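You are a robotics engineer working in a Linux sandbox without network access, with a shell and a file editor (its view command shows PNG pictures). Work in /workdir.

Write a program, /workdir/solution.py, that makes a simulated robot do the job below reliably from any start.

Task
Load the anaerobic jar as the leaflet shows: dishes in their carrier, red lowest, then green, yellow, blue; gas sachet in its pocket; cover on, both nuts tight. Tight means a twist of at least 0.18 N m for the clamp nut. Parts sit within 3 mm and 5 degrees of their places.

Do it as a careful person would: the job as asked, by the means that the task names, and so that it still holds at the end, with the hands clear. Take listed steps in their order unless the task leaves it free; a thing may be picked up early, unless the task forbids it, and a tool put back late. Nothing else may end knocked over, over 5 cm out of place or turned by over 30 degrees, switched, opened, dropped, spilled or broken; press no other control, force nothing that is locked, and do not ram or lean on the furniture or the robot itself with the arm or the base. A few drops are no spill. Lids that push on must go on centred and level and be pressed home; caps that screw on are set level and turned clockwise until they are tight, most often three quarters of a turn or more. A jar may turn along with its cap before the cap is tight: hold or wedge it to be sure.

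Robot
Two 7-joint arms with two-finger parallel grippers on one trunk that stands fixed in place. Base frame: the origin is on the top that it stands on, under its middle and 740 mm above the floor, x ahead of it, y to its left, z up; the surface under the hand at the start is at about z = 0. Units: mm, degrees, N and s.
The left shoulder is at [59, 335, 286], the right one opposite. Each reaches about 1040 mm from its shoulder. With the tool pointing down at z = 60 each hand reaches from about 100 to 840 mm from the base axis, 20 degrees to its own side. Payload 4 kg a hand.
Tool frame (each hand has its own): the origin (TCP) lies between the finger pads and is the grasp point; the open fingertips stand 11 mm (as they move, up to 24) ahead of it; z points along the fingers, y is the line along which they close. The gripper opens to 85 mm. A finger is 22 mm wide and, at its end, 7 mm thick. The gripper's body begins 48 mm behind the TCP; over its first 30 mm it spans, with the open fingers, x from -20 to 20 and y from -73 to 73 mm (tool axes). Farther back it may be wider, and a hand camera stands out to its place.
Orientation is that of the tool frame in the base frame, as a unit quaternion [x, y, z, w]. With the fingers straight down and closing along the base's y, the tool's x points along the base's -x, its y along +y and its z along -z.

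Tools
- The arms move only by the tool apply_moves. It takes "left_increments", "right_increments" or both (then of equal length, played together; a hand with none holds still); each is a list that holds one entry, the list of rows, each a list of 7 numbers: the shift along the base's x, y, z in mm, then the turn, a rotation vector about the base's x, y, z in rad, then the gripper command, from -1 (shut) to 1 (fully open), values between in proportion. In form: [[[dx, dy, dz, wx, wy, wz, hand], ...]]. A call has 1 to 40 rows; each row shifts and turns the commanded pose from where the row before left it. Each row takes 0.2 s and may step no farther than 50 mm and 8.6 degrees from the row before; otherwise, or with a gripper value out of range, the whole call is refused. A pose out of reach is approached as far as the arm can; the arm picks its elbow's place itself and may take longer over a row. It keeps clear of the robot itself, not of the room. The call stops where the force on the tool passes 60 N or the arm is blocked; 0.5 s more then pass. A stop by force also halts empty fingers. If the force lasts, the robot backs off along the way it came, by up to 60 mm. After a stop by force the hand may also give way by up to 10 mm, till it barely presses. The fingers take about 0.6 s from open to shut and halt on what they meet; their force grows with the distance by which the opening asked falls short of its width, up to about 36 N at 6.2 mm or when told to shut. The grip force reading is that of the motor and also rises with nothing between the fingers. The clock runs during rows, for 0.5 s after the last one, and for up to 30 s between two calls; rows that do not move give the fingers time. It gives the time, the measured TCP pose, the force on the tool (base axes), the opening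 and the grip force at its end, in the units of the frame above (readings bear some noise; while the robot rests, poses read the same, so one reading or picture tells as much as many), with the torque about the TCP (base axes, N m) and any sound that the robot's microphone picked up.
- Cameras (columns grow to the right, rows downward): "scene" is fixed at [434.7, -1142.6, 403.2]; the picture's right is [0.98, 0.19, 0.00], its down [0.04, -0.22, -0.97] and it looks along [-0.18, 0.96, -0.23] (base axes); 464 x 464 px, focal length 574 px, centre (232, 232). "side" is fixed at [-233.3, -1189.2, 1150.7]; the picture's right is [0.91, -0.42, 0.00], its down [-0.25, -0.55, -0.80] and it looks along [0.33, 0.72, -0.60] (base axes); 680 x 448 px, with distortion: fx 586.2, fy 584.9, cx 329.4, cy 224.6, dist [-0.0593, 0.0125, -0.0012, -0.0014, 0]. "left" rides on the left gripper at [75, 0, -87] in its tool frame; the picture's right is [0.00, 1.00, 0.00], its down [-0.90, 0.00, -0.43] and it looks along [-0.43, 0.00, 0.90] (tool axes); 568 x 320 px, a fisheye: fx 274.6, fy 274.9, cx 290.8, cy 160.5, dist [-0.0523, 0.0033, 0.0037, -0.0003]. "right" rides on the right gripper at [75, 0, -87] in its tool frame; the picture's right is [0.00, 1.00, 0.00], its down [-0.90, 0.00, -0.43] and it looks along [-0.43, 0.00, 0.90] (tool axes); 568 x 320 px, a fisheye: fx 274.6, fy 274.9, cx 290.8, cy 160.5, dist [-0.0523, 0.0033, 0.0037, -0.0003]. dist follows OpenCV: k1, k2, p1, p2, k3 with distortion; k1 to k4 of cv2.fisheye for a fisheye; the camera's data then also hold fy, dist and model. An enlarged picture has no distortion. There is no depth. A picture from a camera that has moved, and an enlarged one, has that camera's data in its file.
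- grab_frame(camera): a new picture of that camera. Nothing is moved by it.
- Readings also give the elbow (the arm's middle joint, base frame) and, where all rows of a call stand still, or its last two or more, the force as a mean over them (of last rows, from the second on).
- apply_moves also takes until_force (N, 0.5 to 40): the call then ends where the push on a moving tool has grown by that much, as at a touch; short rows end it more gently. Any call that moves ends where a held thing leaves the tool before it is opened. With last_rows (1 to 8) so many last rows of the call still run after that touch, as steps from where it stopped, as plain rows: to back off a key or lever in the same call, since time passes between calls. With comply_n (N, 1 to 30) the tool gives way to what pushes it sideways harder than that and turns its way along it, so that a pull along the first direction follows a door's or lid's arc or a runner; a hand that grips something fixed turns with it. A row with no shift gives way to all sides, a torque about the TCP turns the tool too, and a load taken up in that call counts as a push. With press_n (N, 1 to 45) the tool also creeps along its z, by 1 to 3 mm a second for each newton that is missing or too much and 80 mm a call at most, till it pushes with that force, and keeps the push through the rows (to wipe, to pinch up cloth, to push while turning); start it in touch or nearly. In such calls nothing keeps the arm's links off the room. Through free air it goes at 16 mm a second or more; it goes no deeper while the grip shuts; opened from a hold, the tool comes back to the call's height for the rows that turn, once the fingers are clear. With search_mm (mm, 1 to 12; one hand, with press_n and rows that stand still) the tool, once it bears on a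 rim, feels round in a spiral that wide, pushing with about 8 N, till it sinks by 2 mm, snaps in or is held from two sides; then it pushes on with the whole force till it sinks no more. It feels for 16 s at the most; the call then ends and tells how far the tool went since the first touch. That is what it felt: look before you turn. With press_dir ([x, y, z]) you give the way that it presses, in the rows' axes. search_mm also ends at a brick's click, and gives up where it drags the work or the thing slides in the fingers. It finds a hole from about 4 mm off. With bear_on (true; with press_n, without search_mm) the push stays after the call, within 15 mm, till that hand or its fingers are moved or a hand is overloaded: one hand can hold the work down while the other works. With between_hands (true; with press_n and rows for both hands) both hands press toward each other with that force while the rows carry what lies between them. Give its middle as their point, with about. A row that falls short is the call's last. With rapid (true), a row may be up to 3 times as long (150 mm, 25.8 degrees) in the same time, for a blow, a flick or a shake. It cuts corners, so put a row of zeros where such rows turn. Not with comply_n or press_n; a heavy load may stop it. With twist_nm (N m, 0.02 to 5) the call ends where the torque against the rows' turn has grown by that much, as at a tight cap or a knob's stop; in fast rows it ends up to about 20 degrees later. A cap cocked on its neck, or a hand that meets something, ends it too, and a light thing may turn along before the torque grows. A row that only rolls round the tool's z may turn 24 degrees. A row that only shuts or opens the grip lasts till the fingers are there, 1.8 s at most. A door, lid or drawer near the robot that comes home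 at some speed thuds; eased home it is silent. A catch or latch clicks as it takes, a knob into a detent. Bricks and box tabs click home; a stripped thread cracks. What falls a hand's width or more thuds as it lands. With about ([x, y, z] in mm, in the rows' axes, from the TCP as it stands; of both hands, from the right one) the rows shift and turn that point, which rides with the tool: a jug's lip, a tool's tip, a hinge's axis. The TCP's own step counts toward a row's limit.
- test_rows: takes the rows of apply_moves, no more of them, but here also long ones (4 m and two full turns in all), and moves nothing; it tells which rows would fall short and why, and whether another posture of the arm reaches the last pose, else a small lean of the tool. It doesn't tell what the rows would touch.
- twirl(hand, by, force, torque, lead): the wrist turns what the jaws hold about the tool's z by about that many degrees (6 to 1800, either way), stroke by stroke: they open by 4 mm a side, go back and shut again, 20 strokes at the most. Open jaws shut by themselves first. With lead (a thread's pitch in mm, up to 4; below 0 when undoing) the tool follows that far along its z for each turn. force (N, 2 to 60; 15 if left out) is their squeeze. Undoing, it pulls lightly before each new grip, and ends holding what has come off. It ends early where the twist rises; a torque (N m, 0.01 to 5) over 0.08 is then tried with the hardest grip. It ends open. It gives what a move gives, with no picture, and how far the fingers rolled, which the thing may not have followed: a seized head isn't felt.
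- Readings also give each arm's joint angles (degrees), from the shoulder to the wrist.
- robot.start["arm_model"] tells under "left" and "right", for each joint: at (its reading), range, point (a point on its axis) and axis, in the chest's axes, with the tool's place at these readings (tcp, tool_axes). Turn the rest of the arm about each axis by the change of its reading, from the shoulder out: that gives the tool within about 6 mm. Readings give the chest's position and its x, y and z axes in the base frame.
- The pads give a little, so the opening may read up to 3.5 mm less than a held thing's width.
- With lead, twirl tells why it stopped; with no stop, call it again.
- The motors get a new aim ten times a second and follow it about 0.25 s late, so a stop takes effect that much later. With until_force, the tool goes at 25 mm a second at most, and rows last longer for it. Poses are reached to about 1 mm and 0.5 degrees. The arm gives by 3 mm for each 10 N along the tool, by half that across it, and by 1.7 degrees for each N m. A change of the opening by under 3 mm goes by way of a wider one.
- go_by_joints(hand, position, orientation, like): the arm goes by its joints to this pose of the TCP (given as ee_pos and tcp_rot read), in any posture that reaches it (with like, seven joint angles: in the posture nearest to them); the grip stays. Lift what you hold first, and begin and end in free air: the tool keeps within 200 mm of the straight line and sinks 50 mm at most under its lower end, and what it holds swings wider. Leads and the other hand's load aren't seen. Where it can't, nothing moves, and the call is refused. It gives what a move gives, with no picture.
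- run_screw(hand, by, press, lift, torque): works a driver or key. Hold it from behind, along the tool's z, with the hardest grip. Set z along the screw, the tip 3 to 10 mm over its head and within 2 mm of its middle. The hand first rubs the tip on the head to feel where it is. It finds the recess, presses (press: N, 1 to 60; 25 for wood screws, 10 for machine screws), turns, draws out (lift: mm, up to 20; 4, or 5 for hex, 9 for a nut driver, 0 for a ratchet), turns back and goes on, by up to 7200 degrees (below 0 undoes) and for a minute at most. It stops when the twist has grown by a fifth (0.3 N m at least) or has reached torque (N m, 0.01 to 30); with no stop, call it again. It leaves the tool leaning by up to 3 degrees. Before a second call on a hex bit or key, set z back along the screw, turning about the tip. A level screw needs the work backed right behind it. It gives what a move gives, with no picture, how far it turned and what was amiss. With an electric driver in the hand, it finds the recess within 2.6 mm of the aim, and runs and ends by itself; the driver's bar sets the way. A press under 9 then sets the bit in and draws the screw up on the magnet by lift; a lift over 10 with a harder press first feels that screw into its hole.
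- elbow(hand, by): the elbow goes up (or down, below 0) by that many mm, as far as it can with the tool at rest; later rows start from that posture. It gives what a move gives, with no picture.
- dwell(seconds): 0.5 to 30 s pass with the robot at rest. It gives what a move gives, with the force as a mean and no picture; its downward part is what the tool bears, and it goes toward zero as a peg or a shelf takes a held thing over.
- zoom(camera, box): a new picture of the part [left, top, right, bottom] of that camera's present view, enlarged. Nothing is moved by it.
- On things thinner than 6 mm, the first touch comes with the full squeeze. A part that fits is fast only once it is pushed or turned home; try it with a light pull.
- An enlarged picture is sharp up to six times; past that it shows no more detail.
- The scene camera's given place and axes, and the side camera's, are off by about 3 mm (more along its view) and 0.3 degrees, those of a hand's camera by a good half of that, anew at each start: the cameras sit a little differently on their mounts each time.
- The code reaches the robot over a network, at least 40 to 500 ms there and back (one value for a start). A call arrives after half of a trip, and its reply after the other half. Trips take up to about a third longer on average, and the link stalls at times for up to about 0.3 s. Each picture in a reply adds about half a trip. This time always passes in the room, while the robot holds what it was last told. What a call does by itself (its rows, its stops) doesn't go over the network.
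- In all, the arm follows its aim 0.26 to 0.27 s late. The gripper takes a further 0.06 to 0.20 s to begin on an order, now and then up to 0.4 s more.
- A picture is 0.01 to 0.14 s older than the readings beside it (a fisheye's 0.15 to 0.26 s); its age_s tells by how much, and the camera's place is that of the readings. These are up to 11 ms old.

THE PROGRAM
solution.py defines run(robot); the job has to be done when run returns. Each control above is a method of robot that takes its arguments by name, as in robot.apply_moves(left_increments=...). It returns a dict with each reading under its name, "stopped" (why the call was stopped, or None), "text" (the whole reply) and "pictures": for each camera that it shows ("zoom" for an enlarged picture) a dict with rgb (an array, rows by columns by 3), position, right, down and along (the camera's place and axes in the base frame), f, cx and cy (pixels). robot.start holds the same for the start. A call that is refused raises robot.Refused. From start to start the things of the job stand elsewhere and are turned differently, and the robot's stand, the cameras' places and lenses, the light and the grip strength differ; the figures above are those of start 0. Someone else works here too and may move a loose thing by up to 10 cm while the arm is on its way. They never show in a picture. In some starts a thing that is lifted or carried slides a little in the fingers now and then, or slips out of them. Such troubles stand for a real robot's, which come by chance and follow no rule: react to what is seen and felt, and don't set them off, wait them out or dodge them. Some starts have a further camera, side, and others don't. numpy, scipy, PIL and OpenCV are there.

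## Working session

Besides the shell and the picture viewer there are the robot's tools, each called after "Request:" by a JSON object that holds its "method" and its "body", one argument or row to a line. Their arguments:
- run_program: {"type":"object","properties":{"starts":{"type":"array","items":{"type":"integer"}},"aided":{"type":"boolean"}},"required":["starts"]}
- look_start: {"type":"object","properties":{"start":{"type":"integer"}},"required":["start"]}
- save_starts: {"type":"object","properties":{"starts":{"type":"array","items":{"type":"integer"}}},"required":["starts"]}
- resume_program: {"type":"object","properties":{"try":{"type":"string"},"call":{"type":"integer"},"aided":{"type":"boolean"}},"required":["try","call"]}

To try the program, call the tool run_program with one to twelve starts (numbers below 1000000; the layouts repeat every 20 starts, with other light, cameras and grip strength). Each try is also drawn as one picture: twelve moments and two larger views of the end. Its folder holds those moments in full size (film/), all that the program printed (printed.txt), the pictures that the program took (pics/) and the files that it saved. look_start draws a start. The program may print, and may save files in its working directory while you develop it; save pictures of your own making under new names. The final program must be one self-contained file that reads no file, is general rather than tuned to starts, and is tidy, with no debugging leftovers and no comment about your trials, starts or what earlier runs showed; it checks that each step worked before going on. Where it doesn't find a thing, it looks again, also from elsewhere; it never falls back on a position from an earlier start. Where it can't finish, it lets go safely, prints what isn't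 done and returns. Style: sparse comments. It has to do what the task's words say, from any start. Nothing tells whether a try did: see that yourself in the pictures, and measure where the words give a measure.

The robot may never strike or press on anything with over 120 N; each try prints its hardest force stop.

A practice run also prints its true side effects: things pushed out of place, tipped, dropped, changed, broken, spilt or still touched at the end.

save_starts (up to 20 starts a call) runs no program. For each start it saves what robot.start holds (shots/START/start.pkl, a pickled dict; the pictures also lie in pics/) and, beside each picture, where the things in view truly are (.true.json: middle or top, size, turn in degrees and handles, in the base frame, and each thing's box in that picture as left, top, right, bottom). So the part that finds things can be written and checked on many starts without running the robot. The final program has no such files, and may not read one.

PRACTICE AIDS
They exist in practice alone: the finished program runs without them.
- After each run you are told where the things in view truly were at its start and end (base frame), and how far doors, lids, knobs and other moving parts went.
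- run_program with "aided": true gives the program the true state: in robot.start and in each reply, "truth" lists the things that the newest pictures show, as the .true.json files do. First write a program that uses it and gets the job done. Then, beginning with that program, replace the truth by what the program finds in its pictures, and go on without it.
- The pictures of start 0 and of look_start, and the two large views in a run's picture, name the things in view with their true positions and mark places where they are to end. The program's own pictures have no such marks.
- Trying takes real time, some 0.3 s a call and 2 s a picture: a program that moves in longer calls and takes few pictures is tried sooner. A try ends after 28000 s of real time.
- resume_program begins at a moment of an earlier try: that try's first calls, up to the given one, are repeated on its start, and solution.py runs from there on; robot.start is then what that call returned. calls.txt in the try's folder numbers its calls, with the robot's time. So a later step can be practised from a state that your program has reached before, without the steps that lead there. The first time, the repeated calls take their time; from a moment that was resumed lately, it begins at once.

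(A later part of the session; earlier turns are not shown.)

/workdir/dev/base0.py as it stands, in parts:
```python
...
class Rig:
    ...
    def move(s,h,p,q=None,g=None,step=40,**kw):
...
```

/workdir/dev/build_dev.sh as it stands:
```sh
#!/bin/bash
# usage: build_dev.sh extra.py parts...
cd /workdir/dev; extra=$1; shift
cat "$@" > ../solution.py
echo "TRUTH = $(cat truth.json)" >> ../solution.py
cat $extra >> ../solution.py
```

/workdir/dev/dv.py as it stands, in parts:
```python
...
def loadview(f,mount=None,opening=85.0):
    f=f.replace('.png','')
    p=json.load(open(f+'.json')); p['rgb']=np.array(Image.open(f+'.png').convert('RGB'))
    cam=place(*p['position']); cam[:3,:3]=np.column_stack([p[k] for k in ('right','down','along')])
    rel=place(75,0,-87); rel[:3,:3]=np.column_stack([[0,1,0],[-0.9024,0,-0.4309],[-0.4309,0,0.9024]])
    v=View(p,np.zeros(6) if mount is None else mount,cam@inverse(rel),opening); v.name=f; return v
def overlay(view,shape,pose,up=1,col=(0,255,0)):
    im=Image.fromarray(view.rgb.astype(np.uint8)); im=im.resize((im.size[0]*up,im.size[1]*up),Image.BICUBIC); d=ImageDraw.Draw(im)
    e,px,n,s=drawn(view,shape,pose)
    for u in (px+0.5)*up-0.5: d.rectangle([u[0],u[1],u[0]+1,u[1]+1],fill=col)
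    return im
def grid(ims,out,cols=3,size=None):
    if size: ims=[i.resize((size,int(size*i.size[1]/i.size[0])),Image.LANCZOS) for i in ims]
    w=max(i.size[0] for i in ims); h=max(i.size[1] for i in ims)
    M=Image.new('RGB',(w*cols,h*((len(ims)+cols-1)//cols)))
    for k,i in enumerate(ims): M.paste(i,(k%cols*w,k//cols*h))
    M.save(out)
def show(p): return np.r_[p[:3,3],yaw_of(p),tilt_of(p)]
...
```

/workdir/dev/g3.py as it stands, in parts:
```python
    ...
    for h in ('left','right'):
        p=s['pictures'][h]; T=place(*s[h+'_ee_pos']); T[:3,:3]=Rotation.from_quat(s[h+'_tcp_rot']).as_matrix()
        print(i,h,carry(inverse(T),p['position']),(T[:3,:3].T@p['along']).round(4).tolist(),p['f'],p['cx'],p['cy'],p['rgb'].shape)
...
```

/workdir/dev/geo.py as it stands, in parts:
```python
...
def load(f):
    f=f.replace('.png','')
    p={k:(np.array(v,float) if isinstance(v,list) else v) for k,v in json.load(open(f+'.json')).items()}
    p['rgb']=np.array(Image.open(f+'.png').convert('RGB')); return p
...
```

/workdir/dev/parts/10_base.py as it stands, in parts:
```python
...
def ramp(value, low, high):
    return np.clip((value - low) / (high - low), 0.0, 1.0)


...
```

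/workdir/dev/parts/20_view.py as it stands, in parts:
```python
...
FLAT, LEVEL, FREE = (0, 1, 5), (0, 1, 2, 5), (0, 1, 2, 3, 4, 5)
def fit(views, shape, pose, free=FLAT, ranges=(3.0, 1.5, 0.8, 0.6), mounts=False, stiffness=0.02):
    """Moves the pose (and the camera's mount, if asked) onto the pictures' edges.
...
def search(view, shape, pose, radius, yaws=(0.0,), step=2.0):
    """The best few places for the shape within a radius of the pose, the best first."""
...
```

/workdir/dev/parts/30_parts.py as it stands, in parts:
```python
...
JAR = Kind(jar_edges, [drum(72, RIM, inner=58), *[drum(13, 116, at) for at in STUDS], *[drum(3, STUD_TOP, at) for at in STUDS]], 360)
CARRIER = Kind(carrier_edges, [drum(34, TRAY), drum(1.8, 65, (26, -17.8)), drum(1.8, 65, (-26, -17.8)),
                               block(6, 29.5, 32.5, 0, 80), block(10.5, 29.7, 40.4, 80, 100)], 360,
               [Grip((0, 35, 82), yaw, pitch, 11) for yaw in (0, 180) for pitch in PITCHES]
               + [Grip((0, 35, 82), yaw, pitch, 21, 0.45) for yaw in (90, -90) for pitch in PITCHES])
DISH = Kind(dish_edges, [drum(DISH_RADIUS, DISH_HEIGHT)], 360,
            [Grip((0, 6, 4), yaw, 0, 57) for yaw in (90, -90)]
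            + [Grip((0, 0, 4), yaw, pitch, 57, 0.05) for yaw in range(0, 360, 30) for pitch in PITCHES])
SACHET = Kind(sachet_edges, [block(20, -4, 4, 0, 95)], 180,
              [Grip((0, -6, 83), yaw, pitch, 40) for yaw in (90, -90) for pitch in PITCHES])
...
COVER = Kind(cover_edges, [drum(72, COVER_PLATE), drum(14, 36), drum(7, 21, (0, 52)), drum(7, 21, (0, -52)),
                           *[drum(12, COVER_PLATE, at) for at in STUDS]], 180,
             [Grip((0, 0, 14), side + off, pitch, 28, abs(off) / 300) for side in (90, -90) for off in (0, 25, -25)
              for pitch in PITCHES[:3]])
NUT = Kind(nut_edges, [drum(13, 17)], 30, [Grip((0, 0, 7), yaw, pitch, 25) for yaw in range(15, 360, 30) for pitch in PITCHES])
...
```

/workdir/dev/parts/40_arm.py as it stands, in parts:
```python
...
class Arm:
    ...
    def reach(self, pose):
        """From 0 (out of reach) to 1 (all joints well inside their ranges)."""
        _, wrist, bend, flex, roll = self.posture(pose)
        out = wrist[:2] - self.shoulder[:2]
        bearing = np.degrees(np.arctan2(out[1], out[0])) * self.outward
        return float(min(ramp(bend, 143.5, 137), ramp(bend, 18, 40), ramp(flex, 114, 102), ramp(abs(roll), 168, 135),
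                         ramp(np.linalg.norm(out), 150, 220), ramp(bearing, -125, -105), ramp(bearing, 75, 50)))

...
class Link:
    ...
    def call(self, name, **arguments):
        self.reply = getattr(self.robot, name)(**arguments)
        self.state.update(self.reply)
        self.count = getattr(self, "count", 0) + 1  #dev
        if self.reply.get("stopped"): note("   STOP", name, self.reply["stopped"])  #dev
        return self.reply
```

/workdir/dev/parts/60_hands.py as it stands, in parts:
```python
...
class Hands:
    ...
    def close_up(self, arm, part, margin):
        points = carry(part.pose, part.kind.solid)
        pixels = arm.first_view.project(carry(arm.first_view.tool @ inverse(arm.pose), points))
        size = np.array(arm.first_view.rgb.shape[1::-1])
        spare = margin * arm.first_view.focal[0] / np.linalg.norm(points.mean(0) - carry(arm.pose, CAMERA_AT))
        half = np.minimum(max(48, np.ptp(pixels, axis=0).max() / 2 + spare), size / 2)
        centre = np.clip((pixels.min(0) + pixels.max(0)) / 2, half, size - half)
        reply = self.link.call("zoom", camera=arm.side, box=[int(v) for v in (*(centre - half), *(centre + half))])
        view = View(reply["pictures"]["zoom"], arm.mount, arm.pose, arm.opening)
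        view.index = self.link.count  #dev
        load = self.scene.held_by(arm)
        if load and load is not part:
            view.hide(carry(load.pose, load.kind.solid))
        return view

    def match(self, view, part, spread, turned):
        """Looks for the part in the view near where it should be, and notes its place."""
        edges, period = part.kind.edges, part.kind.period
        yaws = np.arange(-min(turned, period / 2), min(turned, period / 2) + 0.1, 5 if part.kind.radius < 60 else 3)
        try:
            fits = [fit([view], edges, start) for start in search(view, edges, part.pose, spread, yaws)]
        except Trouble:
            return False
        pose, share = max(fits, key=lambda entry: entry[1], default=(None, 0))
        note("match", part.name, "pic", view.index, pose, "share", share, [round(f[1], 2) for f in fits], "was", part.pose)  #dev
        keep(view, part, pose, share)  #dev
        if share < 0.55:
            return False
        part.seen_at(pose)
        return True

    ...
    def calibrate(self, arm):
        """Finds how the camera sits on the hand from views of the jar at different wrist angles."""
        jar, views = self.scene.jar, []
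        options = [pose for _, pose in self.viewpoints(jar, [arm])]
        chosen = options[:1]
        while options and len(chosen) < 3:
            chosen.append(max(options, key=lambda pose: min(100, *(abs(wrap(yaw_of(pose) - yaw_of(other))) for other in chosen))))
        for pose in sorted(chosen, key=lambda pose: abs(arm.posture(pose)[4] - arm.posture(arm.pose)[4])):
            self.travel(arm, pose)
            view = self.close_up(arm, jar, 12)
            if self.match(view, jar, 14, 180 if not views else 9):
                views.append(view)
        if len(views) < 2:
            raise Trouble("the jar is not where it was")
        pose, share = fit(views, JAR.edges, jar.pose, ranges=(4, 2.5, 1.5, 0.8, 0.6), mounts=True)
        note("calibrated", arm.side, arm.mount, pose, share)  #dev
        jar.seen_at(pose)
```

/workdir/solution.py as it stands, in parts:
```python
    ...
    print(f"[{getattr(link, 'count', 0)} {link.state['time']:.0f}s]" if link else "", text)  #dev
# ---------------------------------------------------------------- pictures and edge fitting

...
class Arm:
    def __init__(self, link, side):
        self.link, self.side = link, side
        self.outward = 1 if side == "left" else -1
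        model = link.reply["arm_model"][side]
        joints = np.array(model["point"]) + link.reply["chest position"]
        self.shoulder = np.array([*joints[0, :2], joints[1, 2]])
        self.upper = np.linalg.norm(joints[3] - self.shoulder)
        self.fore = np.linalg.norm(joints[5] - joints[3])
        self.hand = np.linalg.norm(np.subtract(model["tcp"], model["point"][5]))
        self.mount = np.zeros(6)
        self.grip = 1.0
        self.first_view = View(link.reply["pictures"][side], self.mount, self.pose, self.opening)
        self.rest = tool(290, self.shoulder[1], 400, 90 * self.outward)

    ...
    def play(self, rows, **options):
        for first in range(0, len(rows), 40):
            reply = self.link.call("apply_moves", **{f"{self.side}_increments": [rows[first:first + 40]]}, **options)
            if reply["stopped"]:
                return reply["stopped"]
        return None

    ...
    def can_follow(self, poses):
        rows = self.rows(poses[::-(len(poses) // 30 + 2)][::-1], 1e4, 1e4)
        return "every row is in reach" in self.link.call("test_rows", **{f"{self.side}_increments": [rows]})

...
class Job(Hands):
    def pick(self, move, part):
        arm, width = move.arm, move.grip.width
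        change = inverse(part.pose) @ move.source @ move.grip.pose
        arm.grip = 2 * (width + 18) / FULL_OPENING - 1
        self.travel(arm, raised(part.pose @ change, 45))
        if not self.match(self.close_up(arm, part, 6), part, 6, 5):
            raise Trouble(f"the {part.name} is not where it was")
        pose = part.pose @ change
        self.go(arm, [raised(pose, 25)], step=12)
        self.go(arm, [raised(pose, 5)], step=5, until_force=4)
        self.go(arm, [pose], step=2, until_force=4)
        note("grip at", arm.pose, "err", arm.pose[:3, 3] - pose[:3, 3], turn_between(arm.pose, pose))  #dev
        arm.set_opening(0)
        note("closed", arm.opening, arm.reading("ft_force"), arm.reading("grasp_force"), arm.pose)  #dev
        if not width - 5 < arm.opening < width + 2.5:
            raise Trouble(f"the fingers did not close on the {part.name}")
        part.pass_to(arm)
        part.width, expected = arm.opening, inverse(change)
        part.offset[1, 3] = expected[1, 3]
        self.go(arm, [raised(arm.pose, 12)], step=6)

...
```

```bash
cd /workdir/dev; cat > mock.py <<'EOF'
import sys,pickle,numpy as np,os
from scipy.spatial.transform import Rotation as R
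os.makedirs('/tmp/mock',exist_ok=True); os.chdir('/tmp/mock')
G={}; exec(compile(open('/workdir/solution.py').read(),'solution.py','exec'),G)
class Mock:
    class Refused(Exception): pass
    def __init__(s,i):
        s.start=pickle.load(open(f'/workdir/shots/{i}/start.pkl','rb')); s.s={k:v for k,v in s.start.items() if k not in('pictures','arm_model')}; s.w=30; s.pics=0
    def apply_moves(s,**k):
        for side in('left','right'):
            for r in k.get(side+'_increments',[[]])[0]:
                assert np.linalg.norm(r[:3])<=50 and np.degrees(np.linalg.norm(r[3:6]))<=8.6 and abs(r[6])<=1,r
                s.s[side+'_ee_pos']=list(np.add(s.s[side+'_ee_pos'],r[:3])); s.s[side+'_tcp_rot']=list((R.from_rotvec(r[3:6])*R.from_quat(s.s[side+'_tcp_rot'])).as_quat())
                s.s[side+'_width']=(r[6]+1)*42.5 if r[6]>-1 else s.w
                s.s['time']+=max(0.2,np.linalg.norm(r[:3])/25 if 'until_force' in k else 0)
        s.s['time']+=0.8
        return dict(s.s)
    def test_rows(s,**k): return {'every row is in reach':1}
    def zoom(s,camera,box):
        s.pics+=1; assert 0<=box[0]<box[2]<=568 and 0<=box[1]<box[3]<=320,box
        T=np.eye(4); T[:3,3]=s.s[camera+'_ee_pos']; T[:3,:3]=R.from_quat(s.s[camera+'_tcp_rot']).as_matrix()
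        return {'pictures':{'zoom':dict(rgb=np.random.randint(0,255,(568,568,3)),position=T[:3,:3]@[75,0,-87]+T[:3,3],right=T[:3,1],down=T[:3,:3]@[-.9024,0,-.4309],along=T[:3,:3]@[-.4309,0,.9024],f=300,cx=284,cy=284)}}
    def __getattr__(s,n): return lambda **k: dict(s.s)
for i in map(int,sys.argv[1:]):
    m=Mock(i)
    G['search']=lambda v,e,p,*a,**k:[p]; G['fit']=lambda v,e,p,*a,**k:(p,0.9)
    op=G['Job'].pick if 'op' not in globals() else op
    def pick(self,move,part): m.w=move.grip.width; return op(self,move,part)
    G['Job'].pick=pick
    so=sys.stdout; G['run'](m); sys.stdout=so
    L=open('log.txt').read(); print(i,round(m.s['time']),m.pics,L[L.index('Traceback'):] if 'Traceback' in L else 'ok')
EOF
time python3 mock.py $(seq 0 19) 2>&1 | cut -c1-160 | grep -v '^  File\|^    '
```

```text
0 400 44 ok
1 428 44 ok
2 420 45 ok
3 355 42 ok
4 414 44 ok
5 351 43 ok
6 57 8 Traceback (most recent call last):
Trouble: no grip takes the red dish to its place

7 390 44 ok
8 441 45 ok
9 369 43 ok
10 383 43 ok
11 373 43 ok
12 380 43 ok
13 449 45 ok
14 57 8 Traceback (most recent call last):
Trouble: no grip takes the red dish to its place

15 380 43 ok
16 369 42 ok
17 429 45 ok
18 347 43 ok
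19 322 42 ok
real	1m54.083s
user	1m33.536s
sys	0m16.101s
```

Request:
{"method": "run_program", "body": {
  "starts": [3]
}}

```text
start 3: the program ran to its end; ended at 29 s after 13 calls; force stops 0; side effects: none; picture: runs/009_start3/film.png
truly, at the start (base frame, mm): anaerobic jar middle [348.0, -30.0, 69.0], turned -172.0 degrees; dish carrier middle [135.0, -27.0, 50.0], turned 130.0 degrees; culture dish middle [374.0, 326.0, 8.0], turned -109.0 degrees; culture dish middle [264.0, 164.0, 8.0], turned -3.0 degrees; culture dish middle [25.0, 175.0, 8.0], turned 38.0 degrees; culture dish middle [211.0, -234.0, 8.0], turned -66.0 degrees; gas sachet middle [167.0, -338.0, 53.0], turned -95.0 degrees; jar cover middle [378.0, -325.0, 18.0], turned -56.0 degrees; clamp nut middle [307.0, 102.0, 9.0], turned -165.0 degrees; clamp nut middle [154.0, 71.0, 9.0], turned 120.0 degrees; jar leaflet middle [648.0, -134.0, 133.0], turned -91.0 degrees
truly, at the end (base frame, mm): anaerobic jar middle [348.0, -30.0, 69.0], turned -172.0 degrees; dish carrier middle [135.0, -27.0, 50.0], turned 130.0 degrees; culture dish middle [374.0, 326.0, 8.0], turned -109.0 degrees; culture dish middle [264.0, 164.0, 8.0], turned -3.0 degrees; culture dish middle [25.0, 175.0, 8.0], turned 38.0 degrees; culture dish middle [211.0, -234.0, 8.0], turned -66.0 degrees; gas sachet middle [167.0, -338.0, 53.0], turned -95.0 degrees; jar cover middle [378.0, -325.0, 18.0], turned -56.0 degrees; clamp nut middle [307.0, 102.0, 9.0], turned -165.0 degrees; clamp nut middle [154.0, 71.0, 9.0], turned 120.0 degrees; jar leaflet middle [648.0, -134.0, 133.0], turned -91.0 degrees; sachet stand middle [167.0, -338.0, 15.0], turned -95.0 degrees; float bell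 middle [320.0, -510.0, 18.0], turned -90.0 degrees
```

```bash
cd /workdir/runs/009_start3; cat log.txt; cat calls.txt
```

```text
[6 13s] left at [348.4, -43.0, 222.7, 89.84, 0.16] err [0.44, -0.57, 0.48] elbow off [101.65, 62.48, -28.49] [23.2, 34.2, -47.7, 87.3, 26.3, 70.1, 15.2]
[7 13s] match jar pic 7 [346.92, -29.89, 0.0, -171.74, 0.0] share 0.47 [0.47, 0.39, 0.28] was [348.0, -30.0, 0.0, -172.0, 0.0]
[9 19s] left at [337.8, -23.6, 222.9, -30.02, 0.16] err [0.55, 0.15, 0.68] elbow off [201.65, 88.2, -95.47] [10.1, 47.5, -79.6, 91.3, 47.3, 81.5, 116.0]
[10 19s] match jar pic 10 [348.8, -30.81, 0.0, -172.0, 0.0] share 0.47 [0.47, 0.36, 0.2] was [348.0, -30.0, 0.0, -172.0, 0.0]
[12 28s] left at [358.3, -23.7, 223.4, -149.87, 0.26] err [-0.48, 0.11, 1.18] elbow off [36.78, 28.37, -2.21] [37.2, 26.4, -18.8, 89.9, 9.2, 64.9, -88.1]
[13 28s] match jar pic 13 [349.13, -31.46, 0.0, -171.81, 0.0] share 0.48 [0.48, 0.37, 0.25] was [348.0, -30.0, 0.0, -172.0, 0.0]
Traceback (most recent call last):
  File "solution.py", line 1004, in run
    try: job.work()
         ~~~~~~~~^^
  File "solution.py", line 972, in work
    self.calibrate(arm)
    ~~~~~~~~~~~~~~^^^^^
  File "solution.py", line 856, in calibrate
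    raise Trouble("the jar is not where it was")
<run_path>.Trouble: the jar is not where it was
1 0.2 s test_rows
2 4.1 s apply_moves
3 4.4 s test_rows
4 8.2 s apply_moves
5 8.6 s test_rows
6 13.0 s apply_moves
7 13.3 s zoom
8 14.8 s test_rows
9 19.3 s apply_moves
10 19.6 s zoom
11 21.1 s test_rows
12 28.3 s apply_moves
13 28.7 s zoom
```

```bash
cd /workdir/dev; python3 - <<'EOF'
s=open('parts/60_hands.py').read()
s=s.replace("def match(self, view, part, spread, turned):","def match(self, view, part, spread, turned, free=FLAT):")
s=s.replace("fits = [fit([view], edges, start) for","fits = [fit([view], edges, start, free) for")
s=s.replace("""            if self.match(view, jar, 14, 180 if not views else 9):
                views.append(view)
""","""            if self.match(view, jar, 14, 180 if not views else 9, LEVEL):
                views.append(view)
                jar.offset[2, 3] = 0.0
""")
s=s.replace("ranges=(4, 2.5, 1.5, 0.8, 0.6), mounts=True)","ranges=(4, 3, 2, 1.5, 0.8, 0.6), mounts=True)")
open('parts/60_hands.py','w').write(s)
s=open('parts/40_arm.py').read()
s=s.replace("ramp(abs(roll), 168, 135)","ramp(abs(roll), 170, 115)")
open('parts/40_arm.py','w').write(s)
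EOF
cat >> dv.py <<'EOF'
def kept(run):
    d=glob.glob(f'{_here}/../runs/{run:03d}_*')[0] if isinstance(run,int) else f'{_here}/../runs/{run}'
    out=[]
    for k in pickle.load(open(d+'/kept.pkl','rb')):
        fs=glob.glob(f"{d}/pics/{k['index']:03d}_*.png")
        if not fs: continue
        v=loadview(fs[0],k['mount']); v.tool=k['tool']; v.clear=np.unpackbits(k['clear'])[:v.clear.size].reshape(v.clear.shape)
        k['view']=v; k['run']=os.path.basename(d); out.append(k)
    return out
def kind_of(name): return {'jar':JAR,'carrier':CARRIER,'dish':DISH,'sachet':SACHET,'cover':COVER,'nut':NUT}[name.split()[-1]]
def sheet(ks,cols=5,size=320,out='../pics/m.png',edges=True):
    ims=[]
    for k in ks:
        im=overlay(k['view'],kind_of(k['name']).edges,k['pose']) if edges and k['pose'] is not None else Image.fromarray(k['view'].rgb.astype(np.uint8))
        im.thumbnail((size,size),Image.LANCZOS); ImageDraw.Draw(im).text((2,2),f"{k['run'][:3]} {k['index']} {k['name']} {k['share']:.2f}",fill=(255,255,0)); ims.append(im)
    grid(ims,out,cols)
EOF
python3 - <<'EOF'
from dv import *
K=kept(9); m=np.zeros(6); vs=[]
for k in K:
    v=k['view']; v.mount=m; vs.append(v)
    print([ (show(p),round(s,2)) for p,s in [fit([v],jar_edges,q,LEVEL) for q in search(v,jar_edges,k['prior'],14,np.arange(-180,180,3))]])
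p,s=fit(vs,jar_edges,K[-1]['pose'],ranges=(4,3,2,1.5,.8,.6),mounts=True); print(show(p),s,m)
EOF
./build_dev.sh devrun.py parts/*.py
```

```text
[(array([ 348.69,  -29.73,    2.81, -171.73,    0.  ]), 0.96), (array([348.72, -29.72,   2.77,   8.27,   0.  ]), 0.74), (array([ 348.68,  -29.71,    2.85, -156.76,    0.  ]), 0.6)]
[ 348.31  -29.36    0.   -171.71    0.  ] 0.9865771812080537 [-0.   -1.05  2.2   0.16  0.03  0.01]
```

```bash
cd /workdir/runs/009_start3; ls pics; python3 -c "
import pickle; print([k['index'] for k in pickle.load(open('kept.pkl','rb'))])"
```

```text
000_left.json
000_left.png
000_right.json
000_right.png
000_scene.json
000_scene.png
000_side.json
000_side.png
008_zoom.json
008_zoom.png
013_zoom.json
013_zoom.png
017_zoom.json
017_zoom.png
[7, 10, 13]
```

```bash
cd /workdir/dev; python3 - <<'EOF'
s=open('parts/40_arm.py').read()
s=s.replace("""        if self.reply.get("stopped"): note""","""        self.shots = getattr(self, "shots", 0) + (name in ("zoom", "grab_frame"))  #dev
        if self.reply.get("stopped"): note""")
open('parts/40_arm.py','w').write(s)
s=open('parts/60_hands.py').read()
s=s.replace("view.index = self.link.count","view.index = self.link.shots")
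open('parts/60_hands.py','w').write(s)
s=open('dv.py').read()
s=s.replace("""        fs=glob.glob(f"{d}/pics/{k['index']:03d}_*.png")
""","""        fs=shots(d)[k['index']-1:k['index']]
""")
s=s.replace("def kept(run):","""def shots(d): return sorted([f for f in glob.glob(d+'/pics/*.png') if not os.path.basename(f).startswith('000_')],key=lambda f:int(os.path.basename(f).split('_')[0]))
def kept(run):""")
open('dv.py','w').write(s)
EOF
./build_dev.sh devrun.py parts/*.py
```

```text
(no output)
```

Request:
{"method": "run_program", "body": {
  "starts": [3]
}}

```text
start 3: the program ran to its end; ended at 417 s after 234 calls; force stops 0; side effects: none; picture: runs/010_start3/film.png
truly, at the start (base frame, mm): anaerobic jar middle [348.0, -30.0, 69.0], turned -172.0 degrees; dish carrier middle [135.0, -27.0, 50.0], turned 130.0 degrees; culture dish middle [374.0, 326.0, 8.0], turned -109.0 degrees; culture dish middle [264.0, 164.0, 8.0], turned -3.0 degrees; culture dish middle [25.0, 175.0, 8.0], turned 38.0 degrees; culture dish middle [211.0, -234.0, 8.0], turned -66.0 degrees; gas sachet middle [167.0, -338.0, 53.0], turned -95.0 degrees; jar cover middle [378.0, -325.0, 18.0], turned -56.0 degrees; clamp nut middle [307.0, 102.0, 9.0], turned -165.0 degrees; clamp nut middle [154.0, 71.0, 9.0], turned 120.0 degrees; jar leaflet middle [648.0, -134.0, 133.0], turned -91.0 degrees
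truly, at the end (base frame, mm): anaerobic jar middle [348.0, -30.0, 69.0], turned -172.0 degrees; dish carrier middle [348.0, -19.0, 58.0], turned -172.0 degrees; culture dish middle [348.0, -17.0, 19.0], turned -171.0 degrees; culture dish middle [348.0, -17.0, 33.0], turned -172.0 degrees; culture dish middle [348.0, -17.0, 48.0], turned -172.0 degrees; culture dish middle [347.0, -16.0, 63.0], turned -173.0 degrees; gas sachet middle [355.0, -68.0, 56.0], turned -172.0 degrees; jar cover middle [349.0, -30.0, 136.0], turned -172.0 degrees; clamp nut middle [307.0, 102.0, 9.0], turned -165.0 degrees; clamp nut middle [154.0, 71.0, 9.0], turned 120.0 degrees; jar leaflet middle [648.0, -134.0, 133.0], turned -91.0 degrees; sachet stand middle [167.0, -338.0, 15.0], turned -95.0 degrees
```

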